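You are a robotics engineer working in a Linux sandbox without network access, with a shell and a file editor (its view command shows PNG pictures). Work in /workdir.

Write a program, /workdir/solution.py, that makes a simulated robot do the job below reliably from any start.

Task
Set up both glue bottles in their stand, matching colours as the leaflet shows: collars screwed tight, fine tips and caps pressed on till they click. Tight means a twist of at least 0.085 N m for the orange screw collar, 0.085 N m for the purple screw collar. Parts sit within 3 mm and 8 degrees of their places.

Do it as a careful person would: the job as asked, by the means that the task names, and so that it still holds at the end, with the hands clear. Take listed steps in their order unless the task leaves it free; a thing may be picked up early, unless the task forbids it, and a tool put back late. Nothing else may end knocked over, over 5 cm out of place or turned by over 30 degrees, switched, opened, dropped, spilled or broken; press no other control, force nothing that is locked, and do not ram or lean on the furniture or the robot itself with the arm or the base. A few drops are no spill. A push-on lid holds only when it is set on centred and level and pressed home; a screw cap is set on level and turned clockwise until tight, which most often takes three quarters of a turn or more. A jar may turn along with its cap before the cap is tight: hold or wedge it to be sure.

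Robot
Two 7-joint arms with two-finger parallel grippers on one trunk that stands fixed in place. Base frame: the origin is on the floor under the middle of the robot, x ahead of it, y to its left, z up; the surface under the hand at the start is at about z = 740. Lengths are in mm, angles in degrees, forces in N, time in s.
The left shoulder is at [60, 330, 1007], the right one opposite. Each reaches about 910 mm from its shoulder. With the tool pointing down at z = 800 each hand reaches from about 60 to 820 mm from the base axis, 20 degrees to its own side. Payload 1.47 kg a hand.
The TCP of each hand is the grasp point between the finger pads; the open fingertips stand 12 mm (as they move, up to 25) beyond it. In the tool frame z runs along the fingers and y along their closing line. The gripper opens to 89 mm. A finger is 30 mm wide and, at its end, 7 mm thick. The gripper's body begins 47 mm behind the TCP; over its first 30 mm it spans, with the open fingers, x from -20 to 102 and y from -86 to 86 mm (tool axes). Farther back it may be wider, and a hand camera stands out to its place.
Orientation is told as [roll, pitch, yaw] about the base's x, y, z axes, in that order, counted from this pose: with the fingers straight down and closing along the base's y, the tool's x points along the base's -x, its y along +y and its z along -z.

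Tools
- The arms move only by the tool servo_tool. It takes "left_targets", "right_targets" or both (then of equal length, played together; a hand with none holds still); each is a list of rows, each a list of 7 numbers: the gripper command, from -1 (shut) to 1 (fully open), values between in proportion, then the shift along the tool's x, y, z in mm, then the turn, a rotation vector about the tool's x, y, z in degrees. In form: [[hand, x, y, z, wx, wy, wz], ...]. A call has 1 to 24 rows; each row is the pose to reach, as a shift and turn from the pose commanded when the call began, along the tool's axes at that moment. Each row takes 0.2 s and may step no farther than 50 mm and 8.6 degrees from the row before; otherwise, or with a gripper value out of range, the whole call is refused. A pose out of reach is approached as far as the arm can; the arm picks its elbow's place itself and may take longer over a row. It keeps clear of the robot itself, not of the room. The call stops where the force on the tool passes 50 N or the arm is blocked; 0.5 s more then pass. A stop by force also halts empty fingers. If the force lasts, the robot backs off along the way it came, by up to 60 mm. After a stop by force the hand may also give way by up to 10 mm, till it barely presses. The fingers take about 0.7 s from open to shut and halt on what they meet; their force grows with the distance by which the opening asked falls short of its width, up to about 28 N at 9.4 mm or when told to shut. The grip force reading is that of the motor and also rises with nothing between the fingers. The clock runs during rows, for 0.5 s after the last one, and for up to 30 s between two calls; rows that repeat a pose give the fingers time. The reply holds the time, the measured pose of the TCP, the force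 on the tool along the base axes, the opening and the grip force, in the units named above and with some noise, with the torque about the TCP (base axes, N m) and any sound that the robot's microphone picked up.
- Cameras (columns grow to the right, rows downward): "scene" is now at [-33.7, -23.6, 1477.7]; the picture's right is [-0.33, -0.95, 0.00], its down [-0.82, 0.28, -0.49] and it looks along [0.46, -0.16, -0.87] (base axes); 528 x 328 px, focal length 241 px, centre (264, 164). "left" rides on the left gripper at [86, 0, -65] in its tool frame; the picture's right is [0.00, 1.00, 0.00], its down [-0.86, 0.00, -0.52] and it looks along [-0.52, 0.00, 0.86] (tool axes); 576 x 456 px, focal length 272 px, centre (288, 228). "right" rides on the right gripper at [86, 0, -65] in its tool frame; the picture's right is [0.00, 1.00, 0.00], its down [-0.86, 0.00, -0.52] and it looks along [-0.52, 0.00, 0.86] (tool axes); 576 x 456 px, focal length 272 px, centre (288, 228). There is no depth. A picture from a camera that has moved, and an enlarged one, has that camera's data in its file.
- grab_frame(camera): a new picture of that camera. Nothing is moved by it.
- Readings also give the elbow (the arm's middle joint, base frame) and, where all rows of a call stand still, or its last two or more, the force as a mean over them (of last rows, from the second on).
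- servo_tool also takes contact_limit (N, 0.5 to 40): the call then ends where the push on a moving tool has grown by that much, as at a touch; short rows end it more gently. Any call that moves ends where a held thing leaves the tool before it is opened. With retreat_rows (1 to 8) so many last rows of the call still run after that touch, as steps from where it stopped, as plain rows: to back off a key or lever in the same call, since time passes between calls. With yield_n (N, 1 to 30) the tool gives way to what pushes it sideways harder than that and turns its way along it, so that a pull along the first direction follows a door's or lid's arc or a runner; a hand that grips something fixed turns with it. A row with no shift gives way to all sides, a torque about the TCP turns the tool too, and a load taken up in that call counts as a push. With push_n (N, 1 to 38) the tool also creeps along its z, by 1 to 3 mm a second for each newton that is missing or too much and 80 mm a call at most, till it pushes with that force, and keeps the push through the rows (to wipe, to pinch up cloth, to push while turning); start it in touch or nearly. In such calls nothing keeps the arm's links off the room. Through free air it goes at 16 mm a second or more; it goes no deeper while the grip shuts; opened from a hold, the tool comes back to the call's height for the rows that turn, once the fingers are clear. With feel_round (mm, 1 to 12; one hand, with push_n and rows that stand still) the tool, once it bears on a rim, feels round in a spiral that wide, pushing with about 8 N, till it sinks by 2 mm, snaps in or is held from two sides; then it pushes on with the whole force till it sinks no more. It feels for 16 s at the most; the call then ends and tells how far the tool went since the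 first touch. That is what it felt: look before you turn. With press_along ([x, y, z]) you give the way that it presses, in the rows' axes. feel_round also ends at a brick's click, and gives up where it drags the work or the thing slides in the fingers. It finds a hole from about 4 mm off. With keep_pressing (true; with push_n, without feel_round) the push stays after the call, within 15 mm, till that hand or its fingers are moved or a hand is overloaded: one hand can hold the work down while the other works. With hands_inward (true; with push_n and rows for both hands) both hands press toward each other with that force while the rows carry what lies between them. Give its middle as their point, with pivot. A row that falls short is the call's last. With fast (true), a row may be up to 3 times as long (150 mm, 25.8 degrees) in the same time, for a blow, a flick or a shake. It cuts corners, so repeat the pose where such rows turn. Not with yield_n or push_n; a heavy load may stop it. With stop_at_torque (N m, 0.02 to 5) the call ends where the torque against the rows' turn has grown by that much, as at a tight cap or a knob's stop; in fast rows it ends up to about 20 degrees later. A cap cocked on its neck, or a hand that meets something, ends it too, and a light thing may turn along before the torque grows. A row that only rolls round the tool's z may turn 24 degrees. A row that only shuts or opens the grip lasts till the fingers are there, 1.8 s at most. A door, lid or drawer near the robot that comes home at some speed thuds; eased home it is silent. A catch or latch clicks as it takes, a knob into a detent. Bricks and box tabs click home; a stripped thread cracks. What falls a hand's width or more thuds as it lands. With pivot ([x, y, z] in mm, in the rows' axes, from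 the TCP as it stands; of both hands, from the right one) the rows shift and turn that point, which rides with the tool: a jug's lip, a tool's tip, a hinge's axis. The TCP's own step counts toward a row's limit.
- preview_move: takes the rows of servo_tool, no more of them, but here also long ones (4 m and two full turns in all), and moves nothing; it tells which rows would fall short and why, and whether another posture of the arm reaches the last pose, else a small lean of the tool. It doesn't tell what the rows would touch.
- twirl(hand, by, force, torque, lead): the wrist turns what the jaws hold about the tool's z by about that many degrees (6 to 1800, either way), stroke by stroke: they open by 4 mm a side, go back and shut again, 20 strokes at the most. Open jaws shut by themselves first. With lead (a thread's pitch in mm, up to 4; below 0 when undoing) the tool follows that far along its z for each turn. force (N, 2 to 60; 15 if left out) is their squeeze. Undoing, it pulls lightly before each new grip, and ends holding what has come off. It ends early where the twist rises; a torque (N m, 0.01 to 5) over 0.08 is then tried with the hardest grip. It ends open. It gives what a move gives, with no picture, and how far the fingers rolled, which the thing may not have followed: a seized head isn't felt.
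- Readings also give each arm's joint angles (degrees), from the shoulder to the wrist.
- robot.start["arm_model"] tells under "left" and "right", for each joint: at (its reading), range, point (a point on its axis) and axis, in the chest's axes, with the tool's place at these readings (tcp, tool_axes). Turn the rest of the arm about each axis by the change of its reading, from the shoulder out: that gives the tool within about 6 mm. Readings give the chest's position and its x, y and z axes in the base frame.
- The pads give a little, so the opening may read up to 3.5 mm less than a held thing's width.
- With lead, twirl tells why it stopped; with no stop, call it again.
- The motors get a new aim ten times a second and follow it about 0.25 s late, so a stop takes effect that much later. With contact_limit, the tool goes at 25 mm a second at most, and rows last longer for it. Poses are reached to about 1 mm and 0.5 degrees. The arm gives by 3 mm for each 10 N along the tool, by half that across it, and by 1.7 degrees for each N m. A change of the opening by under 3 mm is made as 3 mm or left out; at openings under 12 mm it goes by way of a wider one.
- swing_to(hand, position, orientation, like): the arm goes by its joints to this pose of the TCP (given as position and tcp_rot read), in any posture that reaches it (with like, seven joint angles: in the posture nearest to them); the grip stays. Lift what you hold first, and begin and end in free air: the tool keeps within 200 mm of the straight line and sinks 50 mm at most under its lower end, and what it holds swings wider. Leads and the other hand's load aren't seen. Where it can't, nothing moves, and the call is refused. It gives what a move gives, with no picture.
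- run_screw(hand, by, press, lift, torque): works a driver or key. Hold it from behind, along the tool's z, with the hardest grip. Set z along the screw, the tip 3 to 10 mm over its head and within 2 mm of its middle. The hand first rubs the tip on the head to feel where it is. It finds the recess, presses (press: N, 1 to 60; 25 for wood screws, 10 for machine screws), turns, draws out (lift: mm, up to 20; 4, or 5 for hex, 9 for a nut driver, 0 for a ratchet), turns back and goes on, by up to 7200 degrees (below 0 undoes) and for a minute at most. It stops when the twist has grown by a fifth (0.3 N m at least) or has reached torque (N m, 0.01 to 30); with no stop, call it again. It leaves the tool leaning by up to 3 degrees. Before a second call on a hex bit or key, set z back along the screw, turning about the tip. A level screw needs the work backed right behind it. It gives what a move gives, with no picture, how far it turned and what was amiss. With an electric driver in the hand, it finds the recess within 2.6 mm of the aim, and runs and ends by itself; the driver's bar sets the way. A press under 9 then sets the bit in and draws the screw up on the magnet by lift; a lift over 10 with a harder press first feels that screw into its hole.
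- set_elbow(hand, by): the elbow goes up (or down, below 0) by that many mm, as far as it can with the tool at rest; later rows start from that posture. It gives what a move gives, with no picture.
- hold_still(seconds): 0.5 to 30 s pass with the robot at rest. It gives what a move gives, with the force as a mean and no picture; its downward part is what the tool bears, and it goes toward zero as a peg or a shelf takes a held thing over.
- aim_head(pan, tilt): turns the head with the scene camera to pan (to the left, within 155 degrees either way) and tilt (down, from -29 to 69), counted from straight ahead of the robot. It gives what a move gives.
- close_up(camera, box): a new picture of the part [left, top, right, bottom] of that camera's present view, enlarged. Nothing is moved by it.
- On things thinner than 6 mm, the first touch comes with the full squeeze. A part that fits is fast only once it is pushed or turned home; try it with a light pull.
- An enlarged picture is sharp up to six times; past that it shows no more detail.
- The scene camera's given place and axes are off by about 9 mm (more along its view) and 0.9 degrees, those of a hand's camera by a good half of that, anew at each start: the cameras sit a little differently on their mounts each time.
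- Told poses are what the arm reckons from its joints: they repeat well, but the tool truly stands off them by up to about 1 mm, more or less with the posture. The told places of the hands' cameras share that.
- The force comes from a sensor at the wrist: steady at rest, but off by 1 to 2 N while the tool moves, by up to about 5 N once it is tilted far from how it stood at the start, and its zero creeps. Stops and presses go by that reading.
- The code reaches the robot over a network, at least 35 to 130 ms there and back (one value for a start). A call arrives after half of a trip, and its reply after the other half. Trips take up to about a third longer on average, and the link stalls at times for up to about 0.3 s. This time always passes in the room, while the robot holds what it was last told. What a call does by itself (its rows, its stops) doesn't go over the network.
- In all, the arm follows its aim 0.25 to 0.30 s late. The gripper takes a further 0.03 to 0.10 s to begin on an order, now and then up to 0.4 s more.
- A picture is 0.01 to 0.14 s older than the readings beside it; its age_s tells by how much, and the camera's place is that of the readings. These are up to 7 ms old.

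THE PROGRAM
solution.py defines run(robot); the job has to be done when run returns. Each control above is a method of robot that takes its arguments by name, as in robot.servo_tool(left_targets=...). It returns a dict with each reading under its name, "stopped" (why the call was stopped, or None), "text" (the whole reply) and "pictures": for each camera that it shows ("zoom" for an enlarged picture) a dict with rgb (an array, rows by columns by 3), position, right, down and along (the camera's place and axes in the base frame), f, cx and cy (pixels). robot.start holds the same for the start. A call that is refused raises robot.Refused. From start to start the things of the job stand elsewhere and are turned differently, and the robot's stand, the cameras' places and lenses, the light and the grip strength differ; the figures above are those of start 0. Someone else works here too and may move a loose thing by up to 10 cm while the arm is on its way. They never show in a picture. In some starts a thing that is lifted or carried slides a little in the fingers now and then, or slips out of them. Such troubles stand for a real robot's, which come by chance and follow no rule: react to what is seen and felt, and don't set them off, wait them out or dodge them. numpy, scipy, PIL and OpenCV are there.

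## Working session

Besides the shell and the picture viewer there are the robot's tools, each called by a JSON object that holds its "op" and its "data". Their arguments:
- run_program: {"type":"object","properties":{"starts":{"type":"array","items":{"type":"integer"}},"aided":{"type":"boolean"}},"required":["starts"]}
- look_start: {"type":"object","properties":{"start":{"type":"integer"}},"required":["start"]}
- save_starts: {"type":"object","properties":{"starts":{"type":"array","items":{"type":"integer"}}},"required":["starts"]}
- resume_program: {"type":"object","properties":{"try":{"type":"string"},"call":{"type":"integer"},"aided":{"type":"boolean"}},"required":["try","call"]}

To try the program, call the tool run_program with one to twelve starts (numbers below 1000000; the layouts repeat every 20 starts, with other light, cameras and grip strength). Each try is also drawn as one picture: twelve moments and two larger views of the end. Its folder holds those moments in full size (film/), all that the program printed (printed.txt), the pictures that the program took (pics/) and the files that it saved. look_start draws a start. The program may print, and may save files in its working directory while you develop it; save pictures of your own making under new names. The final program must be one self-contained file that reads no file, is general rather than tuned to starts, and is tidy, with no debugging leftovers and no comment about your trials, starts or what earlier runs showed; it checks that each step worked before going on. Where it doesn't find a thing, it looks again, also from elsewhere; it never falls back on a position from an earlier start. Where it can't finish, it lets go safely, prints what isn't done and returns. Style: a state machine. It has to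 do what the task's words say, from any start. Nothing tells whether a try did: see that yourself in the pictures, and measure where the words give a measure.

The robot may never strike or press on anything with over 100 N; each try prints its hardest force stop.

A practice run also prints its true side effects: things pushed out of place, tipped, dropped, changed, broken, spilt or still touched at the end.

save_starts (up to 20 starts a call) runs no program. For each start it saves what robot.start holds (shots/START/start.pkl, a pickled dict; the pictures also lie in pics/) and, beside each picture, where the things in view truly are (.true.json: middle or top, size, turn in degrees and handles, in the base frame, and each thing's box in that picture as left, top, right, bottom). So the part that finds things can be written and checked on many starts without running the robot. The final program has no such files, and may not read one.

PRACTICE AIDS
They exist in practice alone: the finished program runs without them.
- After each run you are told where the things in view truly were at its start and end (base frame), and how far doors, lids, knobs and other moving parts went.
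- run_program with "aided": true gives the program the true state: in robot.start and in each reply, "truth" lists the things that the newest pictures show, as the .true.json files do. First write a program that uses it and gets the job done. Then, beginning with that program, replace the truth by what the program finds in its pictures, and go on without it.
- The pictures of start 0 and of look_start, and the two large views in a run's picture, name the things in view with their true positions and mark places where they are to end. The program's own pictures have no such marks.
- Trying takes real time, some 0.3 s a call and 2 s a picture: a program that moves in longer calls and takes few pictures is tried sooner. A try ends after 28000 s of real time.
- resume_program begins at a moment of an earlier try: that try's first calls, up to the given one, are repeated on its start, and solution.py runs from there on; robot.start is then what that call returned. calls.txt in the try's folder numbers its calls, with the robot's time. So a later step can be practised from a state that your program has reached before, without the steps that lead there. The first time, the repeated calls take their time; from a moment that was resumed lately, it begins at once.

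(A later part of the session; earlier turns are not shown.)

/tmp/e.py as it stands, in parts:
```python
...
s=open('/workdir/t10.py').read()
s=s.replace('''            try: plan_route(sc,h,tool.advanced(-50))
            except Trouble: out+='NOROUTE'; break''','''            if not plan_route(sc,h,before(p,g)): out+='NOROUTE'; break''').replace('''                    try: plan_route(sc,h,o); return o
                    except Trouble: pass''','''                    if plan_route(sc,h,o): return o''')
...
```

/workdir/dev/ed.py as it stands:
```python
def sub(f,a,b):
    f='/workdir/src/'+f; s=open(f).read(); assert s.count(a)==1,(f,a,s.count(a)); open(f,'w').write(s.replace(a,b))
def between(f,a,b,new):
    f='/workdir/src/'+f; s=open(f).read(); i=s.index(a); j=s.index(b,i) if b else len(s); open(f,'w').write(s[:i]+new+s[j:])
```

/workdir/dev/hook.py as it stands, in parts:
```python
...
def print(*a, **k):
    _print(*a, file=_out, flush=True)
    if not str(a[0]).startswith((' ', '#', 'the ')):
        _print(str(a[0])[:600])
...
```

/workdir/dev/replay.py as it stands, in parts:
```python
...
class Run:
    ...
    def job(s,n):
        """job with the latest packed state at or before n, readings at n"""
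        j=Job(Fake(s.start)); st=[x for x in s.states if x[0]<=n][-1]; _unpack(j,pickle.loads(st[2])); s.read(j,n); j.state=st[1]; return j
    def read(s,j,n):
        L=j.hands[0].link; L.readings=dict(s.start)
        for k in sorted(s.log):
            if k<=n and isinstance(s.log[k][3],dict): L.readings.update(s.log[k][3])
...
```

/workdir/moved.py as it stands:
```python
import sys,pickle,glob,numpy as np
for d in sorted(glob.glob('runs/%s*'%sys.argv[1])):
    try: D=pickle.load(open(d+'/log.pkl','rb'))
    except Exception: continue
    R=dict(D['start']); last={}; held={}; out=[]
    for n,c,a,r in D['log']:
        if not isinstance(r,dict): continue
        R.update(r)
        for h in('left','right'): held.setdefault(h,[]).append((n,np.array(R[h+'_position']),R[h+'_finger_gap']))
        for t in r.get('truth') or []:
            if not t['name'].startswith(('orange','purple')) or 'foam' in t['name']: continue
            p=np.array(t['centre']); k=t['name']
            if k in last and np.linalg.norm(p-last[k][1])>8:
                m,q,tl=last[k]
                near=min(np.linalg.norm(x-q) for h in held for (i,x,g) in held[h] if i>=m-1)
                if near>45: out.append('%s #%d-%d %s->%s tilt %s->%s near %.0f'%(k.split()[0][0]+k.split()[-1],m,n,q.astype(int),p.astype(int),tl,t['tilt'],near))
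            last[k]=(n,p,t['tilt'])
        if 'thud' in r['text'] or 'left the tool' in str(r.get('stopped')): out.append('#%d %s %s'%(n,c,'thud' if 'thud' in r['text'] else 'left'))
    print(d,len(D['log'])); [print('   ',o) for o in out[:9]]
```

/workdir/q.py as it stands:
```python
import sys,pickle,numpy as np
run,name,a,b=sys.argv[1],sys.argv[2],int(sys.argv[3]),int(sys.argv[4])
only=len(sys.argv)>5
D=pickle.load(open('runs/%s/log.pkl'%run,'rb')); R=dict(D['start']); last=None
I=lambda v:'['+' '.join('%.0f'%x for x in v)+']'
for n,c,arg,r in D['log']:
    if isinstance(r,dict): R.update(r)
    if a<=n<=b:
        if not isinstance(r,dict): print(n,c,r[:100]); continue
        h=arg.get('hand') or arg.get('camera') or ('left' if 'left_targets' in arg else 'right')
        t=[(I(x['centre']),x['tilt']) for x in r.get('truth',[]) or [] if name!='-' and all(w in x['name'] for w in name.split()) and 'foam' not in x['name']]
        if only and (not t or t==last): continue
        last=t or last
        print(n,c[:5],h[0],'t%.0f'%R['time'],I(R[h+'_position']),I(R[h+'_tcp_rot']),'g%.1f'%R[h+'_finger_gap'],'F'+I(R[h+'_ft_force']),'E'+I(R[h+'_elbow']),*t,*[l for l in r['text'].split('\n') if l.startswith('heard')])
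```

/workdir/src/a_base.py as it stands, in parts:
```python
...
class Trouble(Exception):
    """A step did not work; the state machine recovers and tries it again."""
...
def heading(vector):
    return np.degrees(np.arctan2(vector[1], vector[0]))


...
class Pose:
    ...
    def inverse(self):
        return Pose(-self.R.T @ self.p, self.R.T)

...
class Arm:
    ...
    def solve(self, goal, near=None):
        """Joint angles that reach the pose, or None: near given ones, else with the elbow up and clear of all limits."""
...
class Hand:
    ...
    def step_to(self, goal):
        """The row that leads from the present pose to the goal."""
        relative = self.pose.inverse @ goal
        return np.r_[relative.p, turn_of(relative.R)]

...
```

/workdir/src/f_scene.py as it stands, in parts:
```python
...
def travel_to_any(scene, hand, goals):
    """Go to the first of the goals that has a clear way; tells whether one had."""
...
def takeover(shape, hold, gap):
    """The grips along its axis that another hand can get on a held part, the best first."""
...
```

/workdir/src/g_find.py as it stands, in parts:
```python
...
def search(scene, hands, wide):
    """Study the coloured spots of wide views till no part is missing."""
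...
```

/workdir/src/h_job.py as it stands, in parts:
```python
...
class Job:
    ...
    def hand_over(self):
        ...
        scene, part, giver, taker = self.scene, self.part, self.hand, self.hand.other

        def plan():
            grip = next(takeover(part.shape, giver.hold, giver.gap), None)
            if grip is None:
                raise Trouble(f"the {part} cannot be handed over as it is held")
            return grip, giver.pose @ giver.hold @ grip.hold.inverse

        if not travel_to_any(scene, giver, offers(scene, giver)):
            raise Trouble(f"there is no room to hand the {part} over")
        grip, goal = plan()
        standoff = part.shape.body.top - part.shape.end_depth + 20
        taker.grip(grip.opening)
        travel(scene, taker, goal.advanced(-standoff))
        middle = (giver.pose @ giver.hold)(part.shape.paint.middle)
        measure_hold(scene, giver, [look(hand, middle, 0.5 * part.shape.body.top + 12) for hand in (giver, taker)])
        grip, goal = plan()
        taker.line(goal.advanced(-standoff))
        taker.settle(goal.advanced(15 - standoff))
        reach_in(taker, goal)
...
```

{"op": "run_program", "data": {"starts": [81,82,83,84,85,94,96,97,99,80,87,89], "aided": true}}

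```text
start 81: the program ran to its end; ended at 1178 s after 836 calls; force stops 0; side effects: none; picture: runs/036_start81/film.png
truly, at the start (base frame, mm): orange label glue bottle middle [541.0, -243.0, 787.0], turned -106.0 degrees; purple label glue bottle middle [533.0, 176.0, 787.0], turned -34.0 degrees; orange screw collar middle [443.0, 68.0, 761.0], turned 45.0 degrees; orange fine tip middle [319.0, -116.0, 756.0], turned -131.0 degrees; orange tall cap middle [491.0, -300.0, 756.0], turned -167.0 degrees; purple screw collar middle [349.0, -386.0, 752.0], turned -125.0 degrees; purple fine tip middle [368.0, -348.0, 756.0], turned 10.0 degrees; purple tall cap middle [455.0, 165.0, 756.0], turned 117.0 degrees; glue bottle stand middle [480.0, -70.0, 763.0], turned -90.0 degrees; glue parts board middle [445.0, -70.0, 749.0], turned -90.0 degrees; foam sticker f middle [590.0, -573.0, 754.0], turned -90.0 degrees; red foam heart middle [587.0, -639.0, 754.0], turned -90.0 degrees; glue bottle leaflet middle [749.0, -147.0, 873.0], turned -93.0 degrees; foam sticker p middle [668.0, -573.0, 754.0], turned -90.0 degrees; foam sticker o middle [590.0, -705.0, 754.0], turned -90.0 degrees; foam sticker c middle [668.0, -639.0, 754.0], turned -90.0 degrees
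truly, at the end (base frame, mm): orange label glue bottle middle [479.0, -29.0, 793.0], turned 92.0 degrees; purple label glue bottle middle [480.0, -110.0, 793.0], turned 90.0 degrees; orange screw collar middle [479.0, -29.0, 832.0], turned 84.0 degrees; orange fine tip middle [479.0, -29.0, 854.0], turned -21.0 degrees; orange tall cap middle [479.0, -29.0, 862.0], turned 19.0 degrees; purple screw collar middle [480.0, -110.0, 832.0], turned -41.0 degrees; purple fine tip middle [480.0, -110.0, 854.0], turned 159.0 degrees; purple tall cap middle [480.0, -110.0, 862.0], turned 14.0 degrees; foam sticker f middle [590.0, -573.0, 754.0], turned -90.0 degrees; red foam heart middle [587.0, -639.0, 754.0], turned -90.0 degrees; foam sticker o middle [590.0, -705.0, 754.0], turned -90.0 degrees
both glue bottles are set up

start 82: the program ran to its end; ended at 1326 s after 900 calls; force stops 0; side effects: none; picture: runs/036_start82/film.png
truly, at the start (base frame, mm): orange label glue bottle middle [493.0, -208.0, 787.0], turned -176.0 degrees; purple label glue bottle middle [500.0, 273.0, 787.0], turned 51.0 degrees; orange screw collar middle [322.0, -49.0, 761.0], turned -166.0 degrees; orange tall cap middle [361.0, -237.0, 747.0], turned -106.0 degrees; purple screw collar middle [420.0, -97.0, 761.0], turned -144.0 degrees; purple tall cap middle [271.0, 327.0, 756.0], turned -90.0 degrees; glue bottle leaflet middle [687.0, -38.0, 873.0], turned -101.0 degrees; glue bottle stand middle [430.0, 80.0, 763.0], turned -90.0 degrees; foam sticker f middle [540.0, -423.0, 754.0], turned -90.0 degrees; glue parts board middle [395.0, 80.0, 749.0], turned -90.0 degrees; red foam heart middle [537.0, -489.0, 754.0], turned -90.0 degrees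; foam sticker p middle [618.0, -423.0, 754.0], turned -90.0 degrees; foam sticker c middle [618.0, -489.0, 754.0], turned -90.0 degrees; foam sticker o middle [540.0, -555.0, 754.0], turned -90.0 degrees; foam sticker r middle [696.0, -423.0, 754.0], turned -90.0 degrees
truly, at the end (base frame, mm): orange label glue bottle middle [431.0, 121.0, 793.0], turned 90.0 degrees; purple label glue bottle middle [430.0, 42.0, 793.0], turned 91.0 degrees; orange screw collar middle [431.0, 121.0, 832.0], turned -117.0 degrees; orange fine tip middle [431.0, 121.0, 854.0], turned -14.0 degrees; orange tall cap middle [431.0, 121.0, 862.0], turned -40.0 degrees; purple screw collar middle [430.0, 42.0, 832.0], turned -174.0 degrees; purple fine tip middle [430.0, 41.0, 854.0], turned 17.0 degrees; purple tall cap middle [430.0, 41.0, 862.0], turned -12.0 degrees; foam sticker o middle [540.0, -555.0, 754.0], turned -90.0 degrees; red foam heart middle [537.0, -489.0, 754.0], turned -90.0 degrees; foam sticker f middle [540.0, -423.0, 754.0], turned -90.0 degrees; foam sticker n middle [618.0, -555.0, 754.0], turned -90.0 degrees; foam sticker c middle [618.0, -489.0, 754.0], turned -90.0 degrees; foam sticker p middle [618.0, -423.0, 754.0], turned -90.0 degrees
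HAND_OVER: there is no room to hand the orange tip over
HAND_OVER: servo_tool was refused: row 1 steps farther than a row can; nothing moved
both glue bottles are set up

start 83: the program ran to its end; ended at 1297 s after 930 calls; force stops 0; side effects: none; picture: runs/036_start83/film.png
truly, at the start (base frame, mm): orange label glue bottle middle [592.0, -84.0, 778.0], turned -103.0 degrees; purple label glue bottle middle [563.0, 252.0, 787.0], turned 65.0 degrees; orange screw collar middle [416.0, 336.0, 752.0], turned 57.0 degrees; orange fine tip middle [472.0, 245.0, 756.0], turned -103.0 degrees; orange tall cap middle [446.0, -143.0, 756.0], turned -78.0 degrees; purple screw collar middle [406.0, -218.0, 761.0], turned 69.0 degrees; purple fine tip middle [342.0, -112.0, 756.0], turned 16.0 degrees; purple tall cap middle [373.0, 168.0, 756.0], turned -96.0 degrees; glue bottle stand middle [480.0, -20.0, 763.0], turned -90.0 degrees; glue parts board middle [445.0, -20.0, 749.0], turned -90.0 degrees; glue bottle leaflet middle [755.0, 30.0, 873.0], turned -95.0 degrees
truly, at the end (base frame, mm): orange label glue bottle middle [480.0, 20.0, 793.0], turned 91.0 degrees; purple label glue bottle middle [480.0, -61.0, 793.0], turned 93.0 degrees; orange screw collar middle [480.0, 20.0, 832.0], turned 60.0 degrees; orange fine tip middle [480.0, 20.0, 854.0], turned -19.0 degrees; orange tall cap middle [480.0, 20.0, 862.0], turned -15.0 degrees; purple screw collar middle [480.0, -61.0, 832.0], turned 61.0 degrees; purple fine tip middle [480.0, -61.0, 854.0], turned 17.0 degrees; purple tall cap middle [480.0, -61.0, 862.0], turned -12.0 degrees; red foam heart middle [587.0, -589.0, 754.0], turned -90.0 degrees; foam sticker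 f middle [590.0, -523.0, 754.0], turned -90.0 degrees; foam sticker o middle [590.0, -655.0, 754.0], turned -90.0 degrees
ALIGN: the orange bottle slipped out
both glue bottles are set up

start 84: the program ran to its end; ended at 1268 s after 907 calls; force stops 0; side effects: none; picture: runs/036_start84/film.png
truly, at the start (base frame, mm): orange label glue bottle middle [614.0, -222.0, 762.0], turned -102.0 degrees; purple label glue bottle middle [550.0, -65.0, 787.0], turned -126.0 degrees; orange screw collar middle [322.0, 6.0, 761.0], turned -142.0 degrees; orange fine tip middle [481.0, 245.0, 756.0], turned -61.0 degrees; orange tall cap middle [465.0, -143.0, 756.0], turned 20.0 degrees; purple screw collar middle [294.0, -52.0, 752.0], turned -41.0 degrees; purple fine tip middle [345.0, -225.0, 756.0], turned -5.0 degrees; purple tall cap middle [424.0, 153.0, 756.0], turned 33.0 degrees; glue bottle stand middle [480.0, -20.0, 763.0], turned -90.0 degrees; glue parts board middle [445.0, -20.0, 749.0], turned -90.0 degrees; foam sticker f middle [590.0, -523.0, 754.0], turned -90.0 degrees
truly, at the end (base frame, mm): orange label glue bottle middle [480.0, 20.0, 793.0], turned 91.0 degrees; purple label glue bottle middle [479.0, -61.0, 793.0], turned 91.0 degrees; orange screw collar middle [480.0, 20.0, 832.0], turned -92.0 degrees; orange fine tip middle [480.0, 20.0, 854.0], turned -15.0 degrees; orange tall cap middle [480.0, 20.0, 862.0], turned -76.0 degrees; purple screw collar middle [479.0, -61.0, 832.0], turned -37.0 degrees; purple fine tip middle [479.0, -61.0, 854.0], turned -17.0 degrees; purple tall cap middle [479.0, -61.0, 862.0], turned 167.0 degrees; red foam heart middle [587.0, -589.0, 754.0], turned -90.0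 degrees; foam sticker f middle [590.0, -523.0, 754.0], turned -90.0 degrees; foam sticker o middle [590.0, -655.0, 754.0], turned -90.0 degrees
both glue bottles are set up

start 85: the program ran to its end; ended at 1388 s after 954 calls; force stops 0; side effects: none; picture: runs/036_start85/film.png
truly, at the start (base frame, mm): orange label glue bottle middle [674.0, 76.0, 752.0], turned 103.0 degrees; purple label glue bottle middle [664.0, 196.0, 752.0], turned 88.0 degrees; orange screw collar middle [369.0, 295.0, 761.0], turned 117.0 degrees; orange fine tip middle [548.0, 260.0, 756.0], turned -18.0 degrees; orange tall cap middle [402.0, -64.0, 756.0], turned -89.0 degrees; purple screw collar middle [393.0, 226.0, 761.0], turned -26.0 degrees; purple fine tip middle [500.0, 278.0, 756.0], turned -58.0 degrees; purple tall cap middle [345.0, 191.0, 747.0], turned 168.0 degrees; glue bottle stand middle [530.0, 130.0, 763.0], turned -90.0 degrees; glue parts board middle [495.0, 130.0, 749.0], turned -90.0 degrees
truly, at the end (base frame, mm): orange label glue bottle middle [529.0, 170.0, 793.0], turned -89.0 degrees; purple label glue bottle middle [529.0, 89.0, 793.0], turned -90.0 degrees; orange screw collar middle [529.0, 170.0, 832.0], turned 119.0 degrees; orange fine tip middle [529.0, 170.0, 854.0], turned -157.0 degrees; orange tall cap middle [529.0, 170.0, 862.0], turned 15.0 degrees; purple screw collar middle [529.0, 89.0, 832.0], turned -5.0 degrees; purple fine tip middle [529.0, 89.0, 854.0], turned 19.0 degrees; purple tall cap middle [529.0, 89.0, 862.0], turned -106.0 degrees; foam sticker o middle [640.0, -505.0, 754.0], turned -90.0 degrees
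both glue bottles are set up

start 94: the program ran to its end; ended at 1405 s after 968 calls; force stops 0; side effects: none; picture: runs/036_start94/film.png
truly, at the start (base frame, mm): orange label glue bottle middle [652.0, -135.0, 787.0], turned 18.0 degrees; purple label glue bottle middle [662.0, 125.0, 787.0], turned 154.0 degrees; orange screw collar middle [454.0, 174.0, 761.0], turned 88.0 degrees; orange fine tip middle [560.0, 184.0, 756.0], turned -155.0 degrees; orange tall cap middle [511.0, -222.0, 756.0], turned 78.0 degrees; purple screw collar middle [403.0, -162.0, 756.0], turned -59.0 degrees; purple fine tip middle [398.0, 150.0, 748.0], turned 180.0 degrees; purple tall cap middle [432.0, 72.0, 756.0], turned -154.0 degrees; glue bottle stand middle [580.0, -20.0, 763.0], turned -90.0 degrees; glue parts board middle [545.0, -20.0, 749.0], turned -90.0 degrees; glue bottle leaflet middle [827.0, -82.0, 873.0], turned -92.0 degrees
truly, at the end (base frame, mm): orange label glue bottle middle [580.0, 21.0, 793.0], turned -90.0 degrees; purple label glue bottle middle [579.0, -60.0, 793.0], turned -88.0 degrees; orange screw collar middle [580.0, 21.0, 832.0], turned 121.0 degrees; orange fine tip middle [580.0, 21.0, 854.0], turned -13.0 degrees; orange tall cap middle [580.0, 21.0, 862.0], turned 11.0 degrees; purple screw collar middle [579.0, -60.0, 832.0], turned -49.0 degrees; purple fine tip middle [579.0, -60.0, 854.0], turned -19.0 degrees; purple tall cap middle [579.0, -60.0, 862.0], turned -17.0 degrees
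ALIGN: the orange tip slipped out
both glue bottles are set up

start 96: the program ran to its end; ended at 1396 s after 1008 calls; force stops 0; side effects: none; picture: runs/036_start96/film.png
truly, at the start (base frame, mm): orange label glue bottle middle [570.0, -69.0, 787.0], turned -134.0 degrees; purple label glue bottle middle [529.0, 302.0, 787.0], turned -174.0 degrees; orange screw collar middle [440.0, 231.0, 761.0], turned -37.0 degrees; orange fine tip middle [432.0, 288.0, 756.0], turned -23.0 degrees; orange tall cap middle [356.0, -202.0, 756.0], turned 9.0 degrees; purple screw collar middle [301.0, 46.0, 756.0], turned -74.0 degrees; purple fine tip middle [445.0, 188.0, 756.0], turned -129.0 degrees; purple tall cap middle [363.0, 297.0, 756.0], turned -42.0 degrees; glue bottle stand middle [480.0, 30.0, 763.0], turned -90.0 degrees; glue parts board middle [445.0, 30.0, 749.0], turned -90.0 degrees; glue bottle leaflet middle [766.0, -37.0, 873.0], turned -82.0 degrees; foam sticker f middle [590.0, -473.0, 754.0], turned -90.0 degrees
truly, at the end (base frame, mm): orange label glue bottle middle [480.0, 70.0, 793.0], turned 91.0 degrees; purple label glue bottle middle [479.0, -10.0, 793.0], turned -89.0 degrees; orange screw collar middle [480.0, 70.0, 832.0], turned 9.0 degrees; orange fine tip middle [480.0, 70.0, 854.0], turned -19.0 degrees; orange tall cap middle [480.0, 70.0, 862.0], turned 166.0 degrees; purple screw collar middle [479.0, -10.0, 832.0], turned -26.0 degrees; purple fine tip middle [479.0, -10.0, 854.0], turned -17.0 degrees; purple tall cap middle [479.0, -10.0, 862.0], turned -16.0 degrees; red foam heart middle [587.0, -539.0, 754.0], turned -90.0 degrees; foam sticker o middle [590.0, -605.0, 754.0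], turned -90.0 degrees; foam sticker f middle [590.0, -473.0, 754.0], turned -90.0 degrees
PICK: the purple collar is not where it was
ALIGN: the orange cap slipped out
both glue bottles are set up

start 97: the program ran to its end; ended at 1241 s after 875 calls; force stops 0; side effects: none; picture: runs/036_start97/film.png
truly, at the start (base frame, mm): orange label glue bottle middle [658.0, -60.0, 787.0], turned 180.0 degrees; purple label glue bottle middle [650.0, 297.0, 778.0], turned 63.0 degrees; orange screw collar middle [455.0, 114.0, 761.0], turned 178.0 degrees; orange fine tip middle [395.0, -29.0, 745.0], turned 176.0 degrees; orange tall cap middle [424.0, -242.0, 756.0], turned 50.0 degrees; purple screw collar middle [401.0, -131.0, 752.0], turned 70.0 degrees; purple fine tip middle [533.0, 145.0, 756.0], turned 73.0 degrees; purple tall cap middle [461.0, 255.0, 756.0], turned -70.0 degrees; glue bottle stand middle [580.0, -20.0, 763.0], turned -90.0 degrees; glue parts board middle [545.0, -20.0, 749.0], turned -90.0 degrees
truly, at the end (base frame, mm): orange label glue bottle middle [580.0, 20.0, 793.0], turned 90.0 degrees; purple label glue bottle middle [580.0, -59.0, 793.0], turned 91.0 degrees; orange screw collar middle [580.0, 20.0, 832.0], turned -151.0 degrees; orange fine tip middle [580.0, 20.0, 854.0], turned 103.0 degrees; orange tall cap middle [580.0, 20.0, 862.0], turned 15.0 degrees; purple screw collar middle [580.0, -59.0, 832.0], turned 68.0 degrees; purple fine tip middle [580.0, -59.0, 854.0], turned 19.0 degrees; purple tall cap middle [580.0, -59.0, 862.0], turned 15.0 degrees
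both glue bottles are set up

start 99: the program ran to its end; ended at 1214 s after 853 calls; force stops 0; side effects: none; picture: runs/036_start99/film.png
truly, at the start (base frame, mm): orange label glue bottle middle [509.0, -158.0, 787.0], turned 162.0 degrees; purple label glue bottle middle [506.0, 115.0, 787.0], turned -29.0 degrees; orange screw collar middle [282.0, -20.0, 761.0], turned 29.0 degrees; orange fine tip middle [413.0, 232.0, 756.0], turned -160.0 degrees; orange tall cap middle [213.0, -149.0, 747.0], turned 141.0 degrees; purple screw collar middle [278.0, -135.0, 761.0], turned 66.0 degrees; purple fine tip middle [397.0, -335.0, 747.0], turned 168.0 degrees; purple tall cap middle [411.0, 164.0, 756.0], turned 1.0 degrees; glue bottle stand middle [430.0, -20.0, 763.0], turned -90.0 degrees; glue bottle leaflet middle [674.0, -12.0, 873.0], turned -97.0 degrees; glue parts board middle [395.0, -20.0, 749.0], turned -90.0 degrees; foam sticker f middle [540.0, -523.0, 754.0], turned -90.0 degrees; red foam heart middle [537.0, -589.0, 754.0], turned -90.0 degrees; foam sticker p middle [618.0, -523.0, 754.0], turned -90.0 degrees; foam sticker o middle [540.0, -655.0, 754.0], turned -90.0 degrees; foam sticker c middle [618.0, -589.0, 754.0], turned -90.0 degrees
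truly, at the end (base frame, mm): orange label glue bottle middle [431.0, 19.0, 793.0], turned -89.0 degrees; purple label glue bottle middle [430.0, -59.0, 793.0], turned 91.0 degrees; orange screw collar middle [431.0, 19.0, 832.0], turned -6.0 degrees; orange fine tip middle [431.0, 19.0, 854.0], turned 46.0 degrees; orange tall cap middle [431.0, 19.0, 862.0], turned 136.0 degrees; purple screw collar middle [430.0, -59.0, 832.0], turned 32.0 degrees; purple fine tip middle [430.0, -59.0, 854.0], turned 1.0 degrees; purple tall cap middle [430.0, -59.0, 862.0], turned 162.0 degrees; red foam heart middle [537.0, -589.0, 754.0], turned -90.0 degrees; foam sticker f middle [540.0, -523.0, 754.0], turned -90.0 degrees; foam sticker o middle [540.0, -655.0, 754.0], turned -90.0 degrees; foam sticker c middle [618.0, -589.0, 754.0], turned -90.0 degrees; foam sticker p middle [618.0, -523.0, 754.0], turned -90.0 degrees; foam sticker n middle [618.0, -655.0, 754.0], turned -90.0 degrees
PICK: the orange collar is not where it was
both glue bottles are set up

start 80: the program ran to its end; ended at 1333 s after 929 calls; force stops 0; side effects: none; picture: runs/036_start80/film.png
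truly, at the start (base frame, mm): orange label glue bottle middle [465.0, -248.0, 787.0], turned -125.0 degrees; purple label glue bottle middle [565.0, -231.0, 778.0], turned -159.0 degrees; orange screw collar middle [292.0, -2.0, 761.0], turned -7.0 degrees; orange fine tip middle [418.0, 109.0, 756.0], turned 68.0 degrees; orange tall cap middle [393.0, -405.0, 747.0], turned 104.0 degrees; purple screw collar middle [325.0, -400.0, 752.0], turned -55.0 degrees; purple tall cap middle [253.0, 172.0, 752.0], turned 112.0 degrees; glue bottle stand middle [430.0, -70.0, 763.0], turned -90.0 degrees; foam sticker f middle [540.0, -573.0, 754.0], turned -90.0 degrees; glue parts board middle [395.0, -70.0, 749.0], turned -90.0 degrees; red foam heart middle [537.0, -639.0, 754.0], turned -90.0 degrees; foam sticker p middle [618.0, -573.0, 754.0], turned -90.0 degrees; glue bottle leaflet middle [712.0, -109.0, 873.0], turned -92.0 degrees; foam sticker o middle [540.0, -705.0, 754.0], turned -90.0 degrees; foam sticker c middle [618.0, -639.0, 754.0], turned -90.0 degrees; foam sticker r middle [696.0, -573.0, 754.0], turned -90.0 degrees
truly, at the end (base frame, mm): orange label glue bottle middle [429.0, -29.0, 793.0], turned 91.0 degrees; purple label glue bottle middle [430.0, -110.0, 793.0], turned -90.0 degrees; orange screw collar middle [429.0, -29.0, 832.0], turned -54.0 degrees; orange fine tip middle [429.0, -29.0, 854.0], turned -16.0 degrees; orange tall cap middle [429.0, -29.0, 862.0], turned 0.0 degrees; purple screw collar middle [430.0, -110.0, 832.0], turned -99.0 degrees; purple fine tip middle [430.0, -110.0, 854.0], turned -17.0 degrees; purple tall cap middle [430.0, -110.0, 862.0], turned 145.0 degrees; foam sticker f middle [540.0, -573.0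, 754.0], turned -90.0 degrees; red foam heart middle [537.0, -639.0, 754.0], turned -90.0 degrees; foam sticker o middle [540.0, -705.0, 754.0], turned -90.0 degrees; foam sticker p middle [618.0, -573.0, 754.0], turned -90.0 degrees; foam sticker c middle [618.0, -639.0, 754.0], turned -90.0 degrees; foam sticker n middle [618.0, -705.0, 754.0], turned -90.0 degrees
ALIGN: the purple collar sits askew in the fingers
both glue bottles are set up

start 87: the program ran to its end; ended at 1326 s after 889 calls; force stops 0; side effects: none; picture: runs/036_start87/film.png
truly, at the start (base frame, mm): orange label glue bottle middle [497.0, -62.0, 787.0], turned 85.0 degrees; purple label glue bottle middle [513.0, 360.0, 787.0], turned 2.0 degrees; orange screw collar middle [290.0, 110.0, 761.0], turned 39.0 degrees; orange fine tip middle [261.0, 262.0, 749.0], turned -156.0 degrees; orange tall cap middle [315.0, -186.0, 747.0], turned -133.0 degrees; purple screw collar middle [292.0, -129.0, 761.0], turned -46.0 degrees; purple fine tip middle [299.0, -15.0, 756.0], turned -78.0 degrees; purple tall cap middle [343.0, 348.0, 756.0], turned -25.0 degrees; foam sticker f middle [540.0, -373.0, 754.0], turned -90.0 degrees; glue bottle stand middle [430.0, 130.0, 763.0], turned -90.0 degrees; glue parts board middle [395.0, 130.0, 749.0], turned -90.0 degrees; red foam heart middle [537.0, -439.0, 754.0], turned -90.0 degrees; foam sticker p middle [618.0, -373.0, 754.0], turned -90.0 degrees; foam sticker c middle [618.0, -439.0, 754.0], turned -90.0 degrees; foam sticker o middle [540.0, -505.0, 754.0], turned -90.0 degrees; foam sticker r middle [696.0, -373.0, 754.0], turned -90.0 degrees
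truly, at the end (base frame, mm): orange label glue bottle middle [430.0, 171.0, 793.0], turned -89.0 degrees; purple label glue bottle middle [430.0, 90.0, 793.0], turned 91.0 degrees; orange screw collar middle [430.0, 171.0, 832.0], turned 80.0 degrees; orange fine tip middle [430.0, 171.0, 854.0], turned -165.0 degrees; orange tall cap middle [430.0, 171.0, 862.0], turned -166.0 degrees; purple screw collar middle [430.0, 90.0, 832.0], turned -92.0 degrees; purple fine tip middle [430.0, 90.0, 854.0], turned -17.0 degrees; purple tall cap middle [430.0, 90.0, 862.0], turned 17.0 degrees; foam sticker o middle [540.0, -505.0, 754.0], turned -90.0 degrees; red foam heart middle [537.0, -439.0, 754.0], turned -90.0 degrees; foam sticker f middle [540.0, -373.0, 754.0], turned -90.0 degrees; foam sticker n middle [618.0, -505.0, 754.0], turned -90.0 degrees; foam sticker c middle [618.0, -439.0, 754.0], turned -90.0 degrees
both glue bottles are set up

start 89: the program ran to its end; ended at 1213 s after 866 calls; force stops 0; side effects: none; picture: runs/036_start89/film.png
truly, at the start (base frame, mm): orange label glue bottle middle [601.0, -169.0, 787.0], turned -123.0 degrees; purple label glue bottle middle [670.0, -91.0, 787.0], turned 11.0 degrees; orange screw collar middle [462.0, 296.0, 761.0], turned -36.0 degrees; orange fine tip middle [583.0, 315.0, 756.0], turned -38.0 degrees; orange tall cap middle [554.0, -240.0, 756.0], turned -15.0 degrees; purple screw collar middle [511.0, -250.0, 761.0], turned 60.0 degrees; purple fine tip middle [425.0, -67.0, 756.0], turned -52.0 degrees; purple tall cap middle [477.0, 232.0, 756.0], turned -91.0 degrees; glue bottle stand middle [580.0, 30.0, 763.0], turned -90.0 degrees; glue parts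 board middle [545.0, 30.0, 749.0], turned -90.0 degrees; foam sticker f middle [690.0, -473.0, 754.0], turned -90.0 degrees; glue bottle leaflet middle [856.0, -21.0, 873.0], turned -103.0 degrees
truly, at the end (base frame, mm): orange label glue bottle middle [580.0, 71.0, 793.0], turned 90.0 degrees; purple label glue bottle middle [580.0, -10.0, 793.0], turned -92.0 degrees; orange screw collar middle [580.0, 71.0, 832.0], turned -33.0 degrees; orange fine tip middle [580.0, 71.0, 854.0], turned 21.0 degrees; orange tall cap middle [580.0, 71.0, 862.0], turned -12.0 degrees; purple screw collar middle [580.0, -10.0, 832.0], turned 60.0 degrees; purple fine tip middle [580.0, -10.0, 854.0], turned -15.0 degrees; purple tall cap middle [580.0, -9.0, 862.0], turned -75.0 degrees
both glue bottles are set up
```

```bash
cd /workdir && python moved.py 036; grep -n "HAND_OVER:" runs/036_start82/dev.txt; awk '/HAND_OVER: there/{f=NR} {l[NR]=$0} END{for(i=f-8;i<f+32;i++) print substr(l[i],1,165)}' runs/036_start82/dev.txt | grep -v '^      #[0-9]* [lr] p'
```

```text
runs/036_start80 929
runs/036_start81 836
runs/036_start82 900
runs/036_start83 930
    #162 swing_to thud
runs/036_start84 907
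runs/036_start85 954
runs/036_start87 889
runs/036_start89 866
runs/036_start94 968
    #556 swing_to thud
runs/036_start96 1008
    pcollar #399-400 [301  46 756]->[278  82 754] tilt 24->8 near 57
    pcollar #401-402 [273  86 756]->[260 105 752] tilt 25->0 near 67
    #777 swing_to thud
runs/036_start97 875
runs/036_start99 853
    ocollar #276-277 [284 -25 761]->[289 -38 761] tilt 0->0 near 58
    ocollar #277-278 [289 -38 761]->[305 -73 761] tilt 0->0 near 61
178:HAND_OVER: there is no room to hand the orange tip over
270:HAND_OVER: servo_tool was refused: row 1 steps farther than a row can; nothing moved
    #469 check purple collar sup 0.87 miss 0.14 c[429.6  40.5 831.6] tilt 0.6 hd 91 | err[-0.4  0.5 -0.4] tilt 0 yaw -174.0
the purple collar is in its place
#469 t745 cpu19 FIND orange tip right
    #478 recog orange tip sup 0.98 miss 0.09 c[321.  329.6 755.4] tilt 90.5 hd -164 | err[ 0.   0.6 -0.6] tilt 90 yaw -74.0
#478 t758 cpu20 PICK orange tip right
    #485 reach_for orange tip sup 1.00 miss 0.06 c[321.4 329.8 755.5] tilt 90.5 hd -164 | err[ 0.4  0.8 -0.5] tilt 90 yaw -74.0
    #490 shut right gap 13.1 for 13.5
#491 t778 cpu20 HAND_OVER orange tip right
HAND_OVER: there is no room to hand the orange tip over
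#491 t778 cpu20 RECOVER orange tip right
#492 t779 cpu20 LAY_DOWN orange tip right
      #496 stopped in row 10 (right hand): the force on the tool changed by as much as was asked; the commanded pose now lies on the row's line, as far along as  []
#498 t790 cpu20 FIND orange tip right
    #506 recog orange tip sup 0.96 miss 0.08 c[ 315.5 -117.7  755.2] tilt 89.5 hd 89 | err[ 0.5  0.3 -0.8] tilt 90 yaw 179.0
#506 t801 cpu21 PICK orange tip right
    #514 reach_for orange tip sup 1.00 miss 0.09 c[ 315.3 -118.1  755.7] tilt 89.7 hd 89 | err[ 0.3 -0.1 -0.3] tilt 90 yaw 179.0
    #519 shut right gap 13.1 for 13.4
#520 t823 cpu21 HAND_OVER orange tip right
    #528 measure_hold orange tip sup 0.97 miss 0.11 c[305.   13.4 885.1] tilt 44.8 hd 90 | err[-0.   0.4  0.1] tilt 45 yaw -107.0
    #535 shut left gap 8.7 for 9.2
#537 t846 cpu21 ALIGN orange tip left
    #549 measure_hold orange tip sup 0.93 miss 0.12 c[430.7 122.1 878. ] tilt 0.9 hd -90 | err[-0.3  1.1  0. ] tilt 0 yaw -13.0
    #549 measure_fitted orange collar sup 0.96 miss 0.10 c[429.8 122.1 831.5] tilt 0.0 hd 90 | err[-0.2  1.1 -0.5] tilt 0 yaw -117.0
    #555 measure_hold orange tip sup 0.89 miss 0.13 c[429.7 122.4 866.7] tilt 0.7 hd -90 | err[-0.3  1.4 -0.3] tilt 1 yaw -13.0
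    #555 measure_fitted orange collar sup 0.93 miss 0.11 c[429.5 122.1 831.6] tilt 0.0 hd 90 | err[-0.5  1.1 -0.4] tilt 0 yaw -117.0
#556 t870 cpu22 PRESS orange tip left
      #568 None ['heard: snap']
```

```bash
cd /workdir && for s in "80 askew" "83 slipped"; do set -- $s; awk -v p="$2" '$0~p{f=NR} {l[NR]=$0} END{for(i=f-7;i<f+9;i++) print substr(l[i],1,165)}' runs/036_start$1/dev.txt; echo; done; grep -c REFUSED runs/036*/dev.txt
```

```text
    #382 reach_for purple collar sup 0.93 miss 0.17 c[ 324.1 -400.1  752. ] tilt 1.2 hd 94 | err[-0.9 -0.1 -0. ] tilt 0 yaw -55.0
    #386 shut right gap 24.5 for 24.8
#387 t595 cpu18 ALIGN purple collar right
    #395 measure_hold purple collar sup 0.77 miss 0.20 c[ 428.1 -111.1  860.7] tilt 0.5 hd 105 | err[-0.9 -0.1 -0.3] tilt 1 yaw -43.0
    #395 measure_fitted purple bottle sup 0.74 miss 0.15 c[ 429.  -110.2  793.6] tilt 0.0 hd 91 | err[-0.  -0.2  0.6] tilt 0 yaw -90.0
    #399 measure_hold purple collar sup 0.80 miss 0.23 c[ 430.7 -110.4  849.7] tilt 14.4 hd 105 | err[ 1.7 -0.4 -0.3] tilt 0 yaw -43.0
    #399 measure_fitted purple bottle sup 0.75 miss 0.17 c[ 428.8 -110.   793.6] tilt 0.0 hd 91 | err[-0.2  0.   0.6] tilt 0 yaw -90.0
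ALIGN: the purple collar sits askew in the fingers
#399 t609 cpu20 RECOVER purple collar right
#401 t613 cpu20 LAY_DOWN purple collar right
      #407 stopped in row 9 (right hand): the force on the tool changed by as much as was asked; the commanded pose now lies on the row's line, as far along as t []
#409 t626 cpu20 FIND purple collar right
    #420 recog purple collar sup 0.99 miss 0.12 c[316.5  50.2 759.9] tilt 1.1 hd 86 | err[-0.5  0.2 -1.1] tilt 0 yaw -43.0
#420 t644 cpu21 PICK purple collar right
    #427 reach_for purple collar sup 0.94 miss 0.15 c[316.5  49.6 761. ] tilt 0.9 hd 86 | err[-0.5 -0.4 -0. ] tilt 0 yaw -43.0
    #432 shut right gap 24.8 for 24.8

    #149 recog orange bottle sup 0.78 miss 0.16 c[591.5 -83.6 778. ] tilt 0.2 hd 77 | err[-0.5  0.4 -0. ] tilt 0 yaw -103.0
    #149 recog orange -
#149 t219 cpu13 PICK orange bottle None
    #156 reach_for orange bottle sup 0.75 miss 0.18 c[591.  -82.7 778.2] tilt 0.1 hd 75 | err[-1.   1.3  0.2] tilt 0 yaw -103.0
    #159 shut right gap 24.8 for 25.3
#160 t238 cpu14 ALIGN orange bottle right
      #162 stopped (right hand): the held thing left the tool; the commanded pose is now the measured one ['heard: thud']
ALIGN: the orange bottle slipped out
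#162 t242 cpu14 RECOVER orange bottle right
#163 t242 cpu14 CHECK orange bottle right
    #171 check orange bottle sup 0.23 miss 0.38 c[492.4  13.7 801.1] tilt 18.1 hd 88 | err[-65.6  59.7  14.1] tilt 0 yaw -153.0
#171 t254 cpu14 FIND orange bottle right
    #210 recog orange bottle sup 0.84 miss 0.15 c[557.3 -46.5 787. ] tilt 0.3 hd -153 | err[-0.7 -0.5  0. ] tilt 0 yaw -153.0
    #210 recog orange tip sup 0.77 miss 0.32 c[490.  -76.4 777.9] tilt 80.4 hd -7 | err[  16.  -321.4   21.9] tilt 90 yaw -14.0
    #210 recog orange -
    #210 recog orange collar sup 0.84 miss 0.28 c[478.1 -71.5 774.3] tilt 8.4 hd 95 | err[  62.1 -407.5   22.3] tilt 0 yaw 57.0

runs/036_start80/dev.txt:0
runs/036_start81/dev.txt:0
runs/036_start82/dev.txt:1
runs/036_start83/dev.txt:0
runs/036_start84/dev.txt:0
runs/036_start85/dev.txt:0
runs/036_start87/dev.txt:0
runs/036_start89/dev.txt:0
runs/036_start94/dev.txt:0
runs/036_start96/dev.txt:0
runs/036_start97/dev.txt:0
runs/036_start99/dev.txt:0
```

```bash
cd /workdir && sed -n 258,280p runs/036_start82/dev.txt | cut -c1-165; n=$(grep -o "#[0-9]* REFUSED" runs/036_start82/dev.txt | tr -dc 0-9); python q.py 036_start82 - $((n-12)) $((n+4)) | cut -c1-120
```

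```text
    #665 measure_fitted purple collar sup 0.89 miss 0.18 c[429.5  41.5 831.4] tilt 0.0 hd 90 | err[-0.5  0.5 -0.6] tilt 0 yaw -174.0
    #665 check purple tip sup 0.98 miss 0.15 c[429.4  41.5 853.7] tilt 0.2 hd 90 | err[-0.6  0.5 -0.3] tilt 0 yaw 17.0
the purple tip is in its place
#665 t1009 cpu24 FIND orange cap right
    #672 recog orange cap sup 0.94 miss 0.15 c[ 360.6 -236.6  746.5] tilt 90.5 hd -107 | err[-0.4  0.4 -0.5] tilt 90 yaw -106.0
#672 t1018 cpu24 PICK orange cap right
    #679 reach_for orange cap sup 0.90 miss 0.18 c[ 361.2 -236.5  747.2] tilt 90.6 hd -106 | err[0.2 0.5 0.2] tilt 90 yaw -106.0
      #684 stopped in row 7 (right hand): the force on the tool changed by as much as was asked; the commanded pose now lies on the row's line, as far along as t []
    #686 shut right gap 14.7 for 15.0
#687 t1039 cpu24 HAND_OVER orange cap right
    #697 measure_hold orange cap sup 0.92 miss 0.19 c[305.2  10.8 886.1] tilt 34.1 hd 169 | err[0.2 1.8 0.1] tilt 33 yaw -92.0
      #699 REFUSED servo_tool was refused: row 1 steps farther than a row can; nothing moved
HAND_OVER: servo_tool was refused: row 1 steps farther than a row can; nothing moved
#699 t1057 cpu25 RECOVER orange cap right
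#699 t1057 cpu25 LAY_DOWN orange cap right
      #708 stopped in row 10 (right hand): the force on the tool changed by as much as was asked; the commanded pose now lies on the row's line, as far along as  []
#710 t1076 cpu25 FIND orange cap right
    #721 recog orange cap sup 0.94 miss 0.12 c[310.   40.7 756.8] tilt 90.7 hd 88 | err[-0.   0.7  0.8] tilt 90 yaw 178.0
#721 t1094 cpu26 PICK orange cap right
    #728 reach_for orange cap sup 1.00 miss 0.06 c[309.9  40.6 756.3] tilt 90.7 hd 88 | err[-0.1  0.6  0.3] tilt 90 yaw 178.0
    #731 shut left gap 14.5 for 15.0
#732 t1113 cpu26 HAND_OVER orange cap left
    #740 measure_hold orange cap sup 0.87 miss 0.12 c[305.1 -11.8 883.2] tilt 45.0 hd -90 | err[ 0.1  0.2 -0.8] tilt 45 yaw 40.0
687 servo r t1039 [365 -224 819] [-0 25 -106] g14.7 F[-0 -0 1] E[32 -334 1303]
688 servo r t1040 [360 -239 850] [-0 25 -106] g14.7 F[-0 0 1] E[-11 -337 1296]
689 swing r t1042 [361 -166 863] [-24 14 -164] g14.7 F[-0 0 0] E[2 -351 1298]
690 swing r t1044 [343 -91 876] [-27 -14 148] g14.7 F[-0 0 1] E[17 -356 1300]
691 swing r t1046 [305 -19 889] [0 -33 90] g14.7 F[-0 0 1] E[34 -360 1302]
692 servo l t1048 [290 561 1019] [0 -0 -180] g27.6 F[-0 0 -0] E[-13 261 1287]
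693 swing l t1049 [401 387 990] [13 3 -154] g27.6 F[0 0 0] E[-37 304 1287]
694 swing l t1051 [398 194 967] [20 -15 -126] g27.6 F[-0 0 0] E[-39 350 1287]
695 swing l t1053 [304 47 942] [0 -33 -90] g27.6 F[0 0 0] E[-20 394 1286]
696 close r t1053 [305 -20 889] [0 -33 90] g14.7 F[-0 0 1] E[33 -361 1302]
697 close l t1053 [304 47 942] [0 -33 -90] g27.6 F[0 0 0] E[-20 394 1286]
698 servo l t1057 [306 48 941] [-32 8 10] g27.6 F[0 0 0] E[-100 94 1094]
699 servo_tool servo_tool was refused: row 1 steps farther than a row can; nothing moved
700 servo l t1058 [326 69 942] [-32 8 10] g27.6 F[0 -0 0] E[-72 84 1110]
701 swing l t1060 [341 155 999] [-20 -19 -34] g27.6 F[0 -0 0] E[-73 129 1181]
702 swing l t1062 [349 275 1033] [5 -20 -86] g27.6 F[0 0 -0] E[-61 170 1227]
703 swing l t1065 [335 415 1039] [11 -3 -132] g27.6 F[0 0 -0] E[-39 212 1262]
```

```bash
cd /workdir && cat runs/029*/dev.txt runs/036*/dev.txt | grep " recog" | python -c "
import sys,re,numpy as np
T,F=[],[]
for l in sys.stdin:
    m=re.search(r'recog \w+ (\w+) sup ([\d.]+) miss ([\d.]+).*err\[(.*)\]',l)
    if m and float(m[2])>0.62:
        e=np.linalg.norm([float(x) for x in m[4].split()]); (T if e<3 else F).append((round(float(m[2])-float(m[3]),2),m[1],m[2],m[3]))
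print(len(T),sorted(T)[:14]); print(sorted(T,key=lambda t:t[3])[-8:]); print(len(F),sorted(F)[::-1][:25])"
```

```text
418 [(0.31, 'cap', '0.65', '0.34'), (0.33, 'cap', '0.67', '0.34'), (0.34, 'cap', '0.66', '0.32'), (0.4, 'cap', '0.72', '0.32'), (0.45, 'cap', '0.77', '0.32'), (0.5, 'bottle', '0.72', '0.22'), (0.5, 'bottle', '0.73', '0.23'), (0.51, 'bottle', '0.72', '0.21'), (0.51, 'bottle', '0.73', '0.22'), (0.51, 'bottle', '0.75', '0.24'), (0.51, 'cap', '0.74', '0.23'), (0.51, 'tip', '0.79', '0.28'), (0.52, 'bottle', '0.73', '0.21'), (0.53, 'bottle', '0.73', '0.20')]
[(0.51, 'bottle', '0.75', '0.24'), (0.6, 'collar', '0.86', '0.26'), (0.51, 'tip', '0.79', '0.28'), (0.45, 'cap', '0.77', '0.32'), (0.34, 'cap', '0.66', '0.32'), (0.4, 'cap', '0.72', '0.32'), (0.33, 'cap', '0.67', '0.34'), (0.31, 'cap', '0.65', '0.34')]
25 [(0.87, 'collar', '0.99', '0.12'), (0.8, 'collar', '0.95', '0.15'), (0.79, 'collar', '0.95', '0.16'), (0.79, 'collar', '0.95', '0.16'), (0.79, 'collar', '0.94', '0.15'), (0.77, 'collar', '0.93', '0.16'), (0.7, 'collar', '0.91', '0.21'), (0.7, 'collar', '0.89', '0.19'), (0.68, 'collar', '0.90', '0.22'), (0.56, 'collar', '0.84', '0.28'), (0.55, 'collar', '0.77', '0.22'), (0.54, 'collar', '0.78', '0.24'), (0.52, 'collar', '0.74', '0.22'), (0.5, 'collar', '0.64', '0.14'), (0.45, 'tip', '0.77', '0.32'), (0.44, 'tip', '0.76', '0.32'), (0.37, 'cap', '0.68', '0.31'), (0.37, 'cap', '0.68', '0.31'), (0.35, 'cap', '0.68', '0.33'), (0.33, 'cap', '0.66', '0.33'), (0.33, 'cap', '0.66', '0.33'), (0.33, 'cap', '0.65', '0.32'), (0.31, 'cap', '0.65', '0.34'), (0.31, 'cap', '0.64', '0.33'), (0.31, 'cap', '0.63', '0.32')]
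```

```bash
cd /workdir && python - <<'E'
exec(open('dev/ed.py').read())
between('h_job.py','        def plan():','        if not travel_to_any(scene, giver, offers','''        def plan(suits):
            for grip in takeover(part.shape, giver.hold, giver.gap):
                goal = giver.pose @ giver.hold @ grip.hold.inverse
                if suits(goal):
                    return grip, goal
            raise Trouble(f"the {part} cannot be handed over as it is held")

''')
sub('h_job.py','''        grip, goal = plan()
        standoff''','''        grip, goal = plan(lambda pose: taker.arm.solve(pose) is not None)
        standoff''')
sub('h_job.py','''        grip, goal = plan()
        taker.line''','''        grip, goal = plan(lambda pose: np.linalg.norm(taker.step_to(pose)[3:]) < 50)
        taker.line''')
E
cat > t18.py <<'E'
exec(open('dev/off.py').read()); exec(open('dev/replay.py').read())
ims=[]
for d in sorted(glob.glob('runs/029*')+glob.glob('runs/03[06]*'),key=lambda d:int(d.split('start')[1])%20):
    R=Run(d[5:]); n=[s[0] for s in R.states if s[1]=='CHOOSE'][0]; j=R.job(n); L=j.scene.leaflet
    t=next(t for e in R.log.values() if isinstance(e[3],dict) for t in e[3].get('truth',[]) if 'leaflet' in t['name'])
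    fb=abs(L.tilt-30)<1e-3
    print(d[5:],'FALLBACK' if fb else '', L([0,0,150]).round(), t['centre'],'tilt %.0f hd %.0f'%(L.tilt,heading(L.R[:,1])),t['yaw'],'rel',j.scene.stand.inverse(L.p).round())
E
python t18.py | cut -c1-130
```

```text
029_start40  [ 687. -107.  870.] [712.0, -109.0, 873.0] tilt 30 hd -92 -92.0 rel [182. -34. -37.]
036_start80  [ 688. -107.  870.] [712.0, -109.0, 873.0] tilt 30 hd -92 -92.0 rel [184. -33. -37.]
030_start60  [ 687. -106.  870.] [712.0, -109.0, 873.0] tilt 30 hd -92 -92.0 rel [182. -34. -37.]
036_start81  [ 726. -142.  870.] [749.0, -147.0, 873.0] tilt 30 hd -93 -93.0 rel [172. -67. -37.]
030_start61  [ 725. -142.  870.] [749.0, -147.0, 873.0] tilt 30 hd -93 -93.0 rel [170. -67. -37.]
030_start62  [664. -28. 870.] [687.0, -38.0, 873.0] tilt 30 hd -101 -101.0 rel [160. -94. -37.]
036_start82  [663. -27. 869.] [687.0, -38.0, 873.0] tilt 30 hd -101 -101.0 rel [159. -94. -37.]
030_start63  [732.  33. 870.] [755.0, 30.0, 873.0] tilt 30 hd -95 -95.0 rel [177.  59. -37.]
036_start83  [732.  34. 870.] [755.0, 30.0, 873.0] tilt 30 hd -95 -95.0 rel [178.  60. -37.]
030_start64  [730. -99. 870.] [754.0, -104.0, 873.0] tilt 30 hd -98 -98.0 rel [176. -69. -37.]
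036_start84  [731. -99. 870.] [754.0, -104.0, 873.0] tilt 30 hd -98 -98.0 rel [176. -69. -37.]
036_start85  [784. 202. 870.] [805.0, 210.0, 873.0] tilt 30 hd -86 -86.0 rel [179.  67. -37.]
030_start65  [781. 210. 870.] [805.0, 210.0, 873.0] tilt 30 hd -86 -86.0 rel [176.  74. -37.]
029_start46  [769.  24. 869.] [791.0, 19.0, 873.0] tilt 30 hd -95 -95.0 rel [ 163. -100.  -37.]
029_start47  [679. 223. 869.] [704.0, 229.0, 873.0] tilt 30 hd -89 -89.0 rel [174.  92. -37.]
030_start67  [678. 222. 870.] [703.0, 230.0, 873.0] tilt 30 hd -89 -89.0 rel [174.  90. -37.]
036_start87  [680. 227. 870.] [703.0, 230.0, 873.0] tilt 30 hd -89 -89.0 rel [175.  94. -37.]
029_start48  [664.  -5. 869.] [689.0, -12.0, 873.0] tilt 30 hd -99 -99.0 rel [159. -74. -37.]
029_start49  [833. -12. 870.] [856.0, -21.0, 873.0] tilt 30 hd -103 -103.0 rel [180. -26. -37.]
036_start89  [832. -13. 870.] [856.0, -21.0, 873.0] tilt 30 hd -103 -103.0 rel [178. -27. -37.]
030_start69  [834. -15. 870.] [856.0, -21.0, 873.0] tilt 30 hd -103 -103.0 rel [181. -28. -37.]
029_start50  [ 769. -103.  870.] [794.0, -100.0, 873.0] tilt 30 hd -76 -76.0 rel [ 166. -151.  -37.]
029_start51  [748.  43. 870.] [770.0, 32.0, 873.0] tilt 30 hd -105 -105.0 rel [196. -18. -37.]
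029_start52  [766.  40. 870.] [790.0, 39.0, 873.0] tilt 30 hd -87 -87.0 rel [161.  55. -37.]
029_start53  [683.  42. 870.] [708.0, 41.0, 873.0] tilt 30 hd -93 -93.0 rel [178.  17. -37.]
036_start94  [802. -79. 870.] [827.0, -82.0, 873.0] tilt 30 hd -92 -92.0 rel [146. -57. -37.]
030_start74  [802. -77. 870.] [827.0, -82.0, 873.0] tilt 30 hd -92 -92.0 rel [147. -55. -37.]
029_start55  [695. 225. 870.] [718.0, 233.0, 873.0] tilt 30 hd -91 -91.0 rel [140.  96. -37.]
030_start76  [741. -38. 870.] [766.0, -37.0, 873.0] tilt 30 hd -82 -82.0 rel [186. -78. -37.]
036_start96  [742. -36. 870.] [766.0, -37.0, 873.0] tilt 30 hd -82 -82.0 rel [187. -76. -37.]
029_start57  [849.  61. 870.] [873.0, 62.0, 873.0] tilt 30 hd -94 -94.0 rel [194.  86. -37.]
036_start97  [848.  67. 870.] [873.0, 62.0, 873.0] tilt 30 hd -94 -94.0 rel [194.  92. -38.]
030_start77  [849.  65. 870.] [873.0, 62.0, 873.0] tilt 30 hd -94 -94.0 rel [194.  90. -37.]
029_start58  [791.  66. 870.] [813.0, 63.0, 873.0] tilt 30 hd -98 -98.0 rel [187.  47. -37.]
036_start99  [650.  -9. 870.] [674.0, -12.0, 873.0] tilt 30 hd -97 -97.0 rel [144.  21. -37.]
030_start79  [650.  -6. 870.] [674.0, -12.0, 873.0] tilt 30 hd -97 -97.0 rel [145.  24. -37.]
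```

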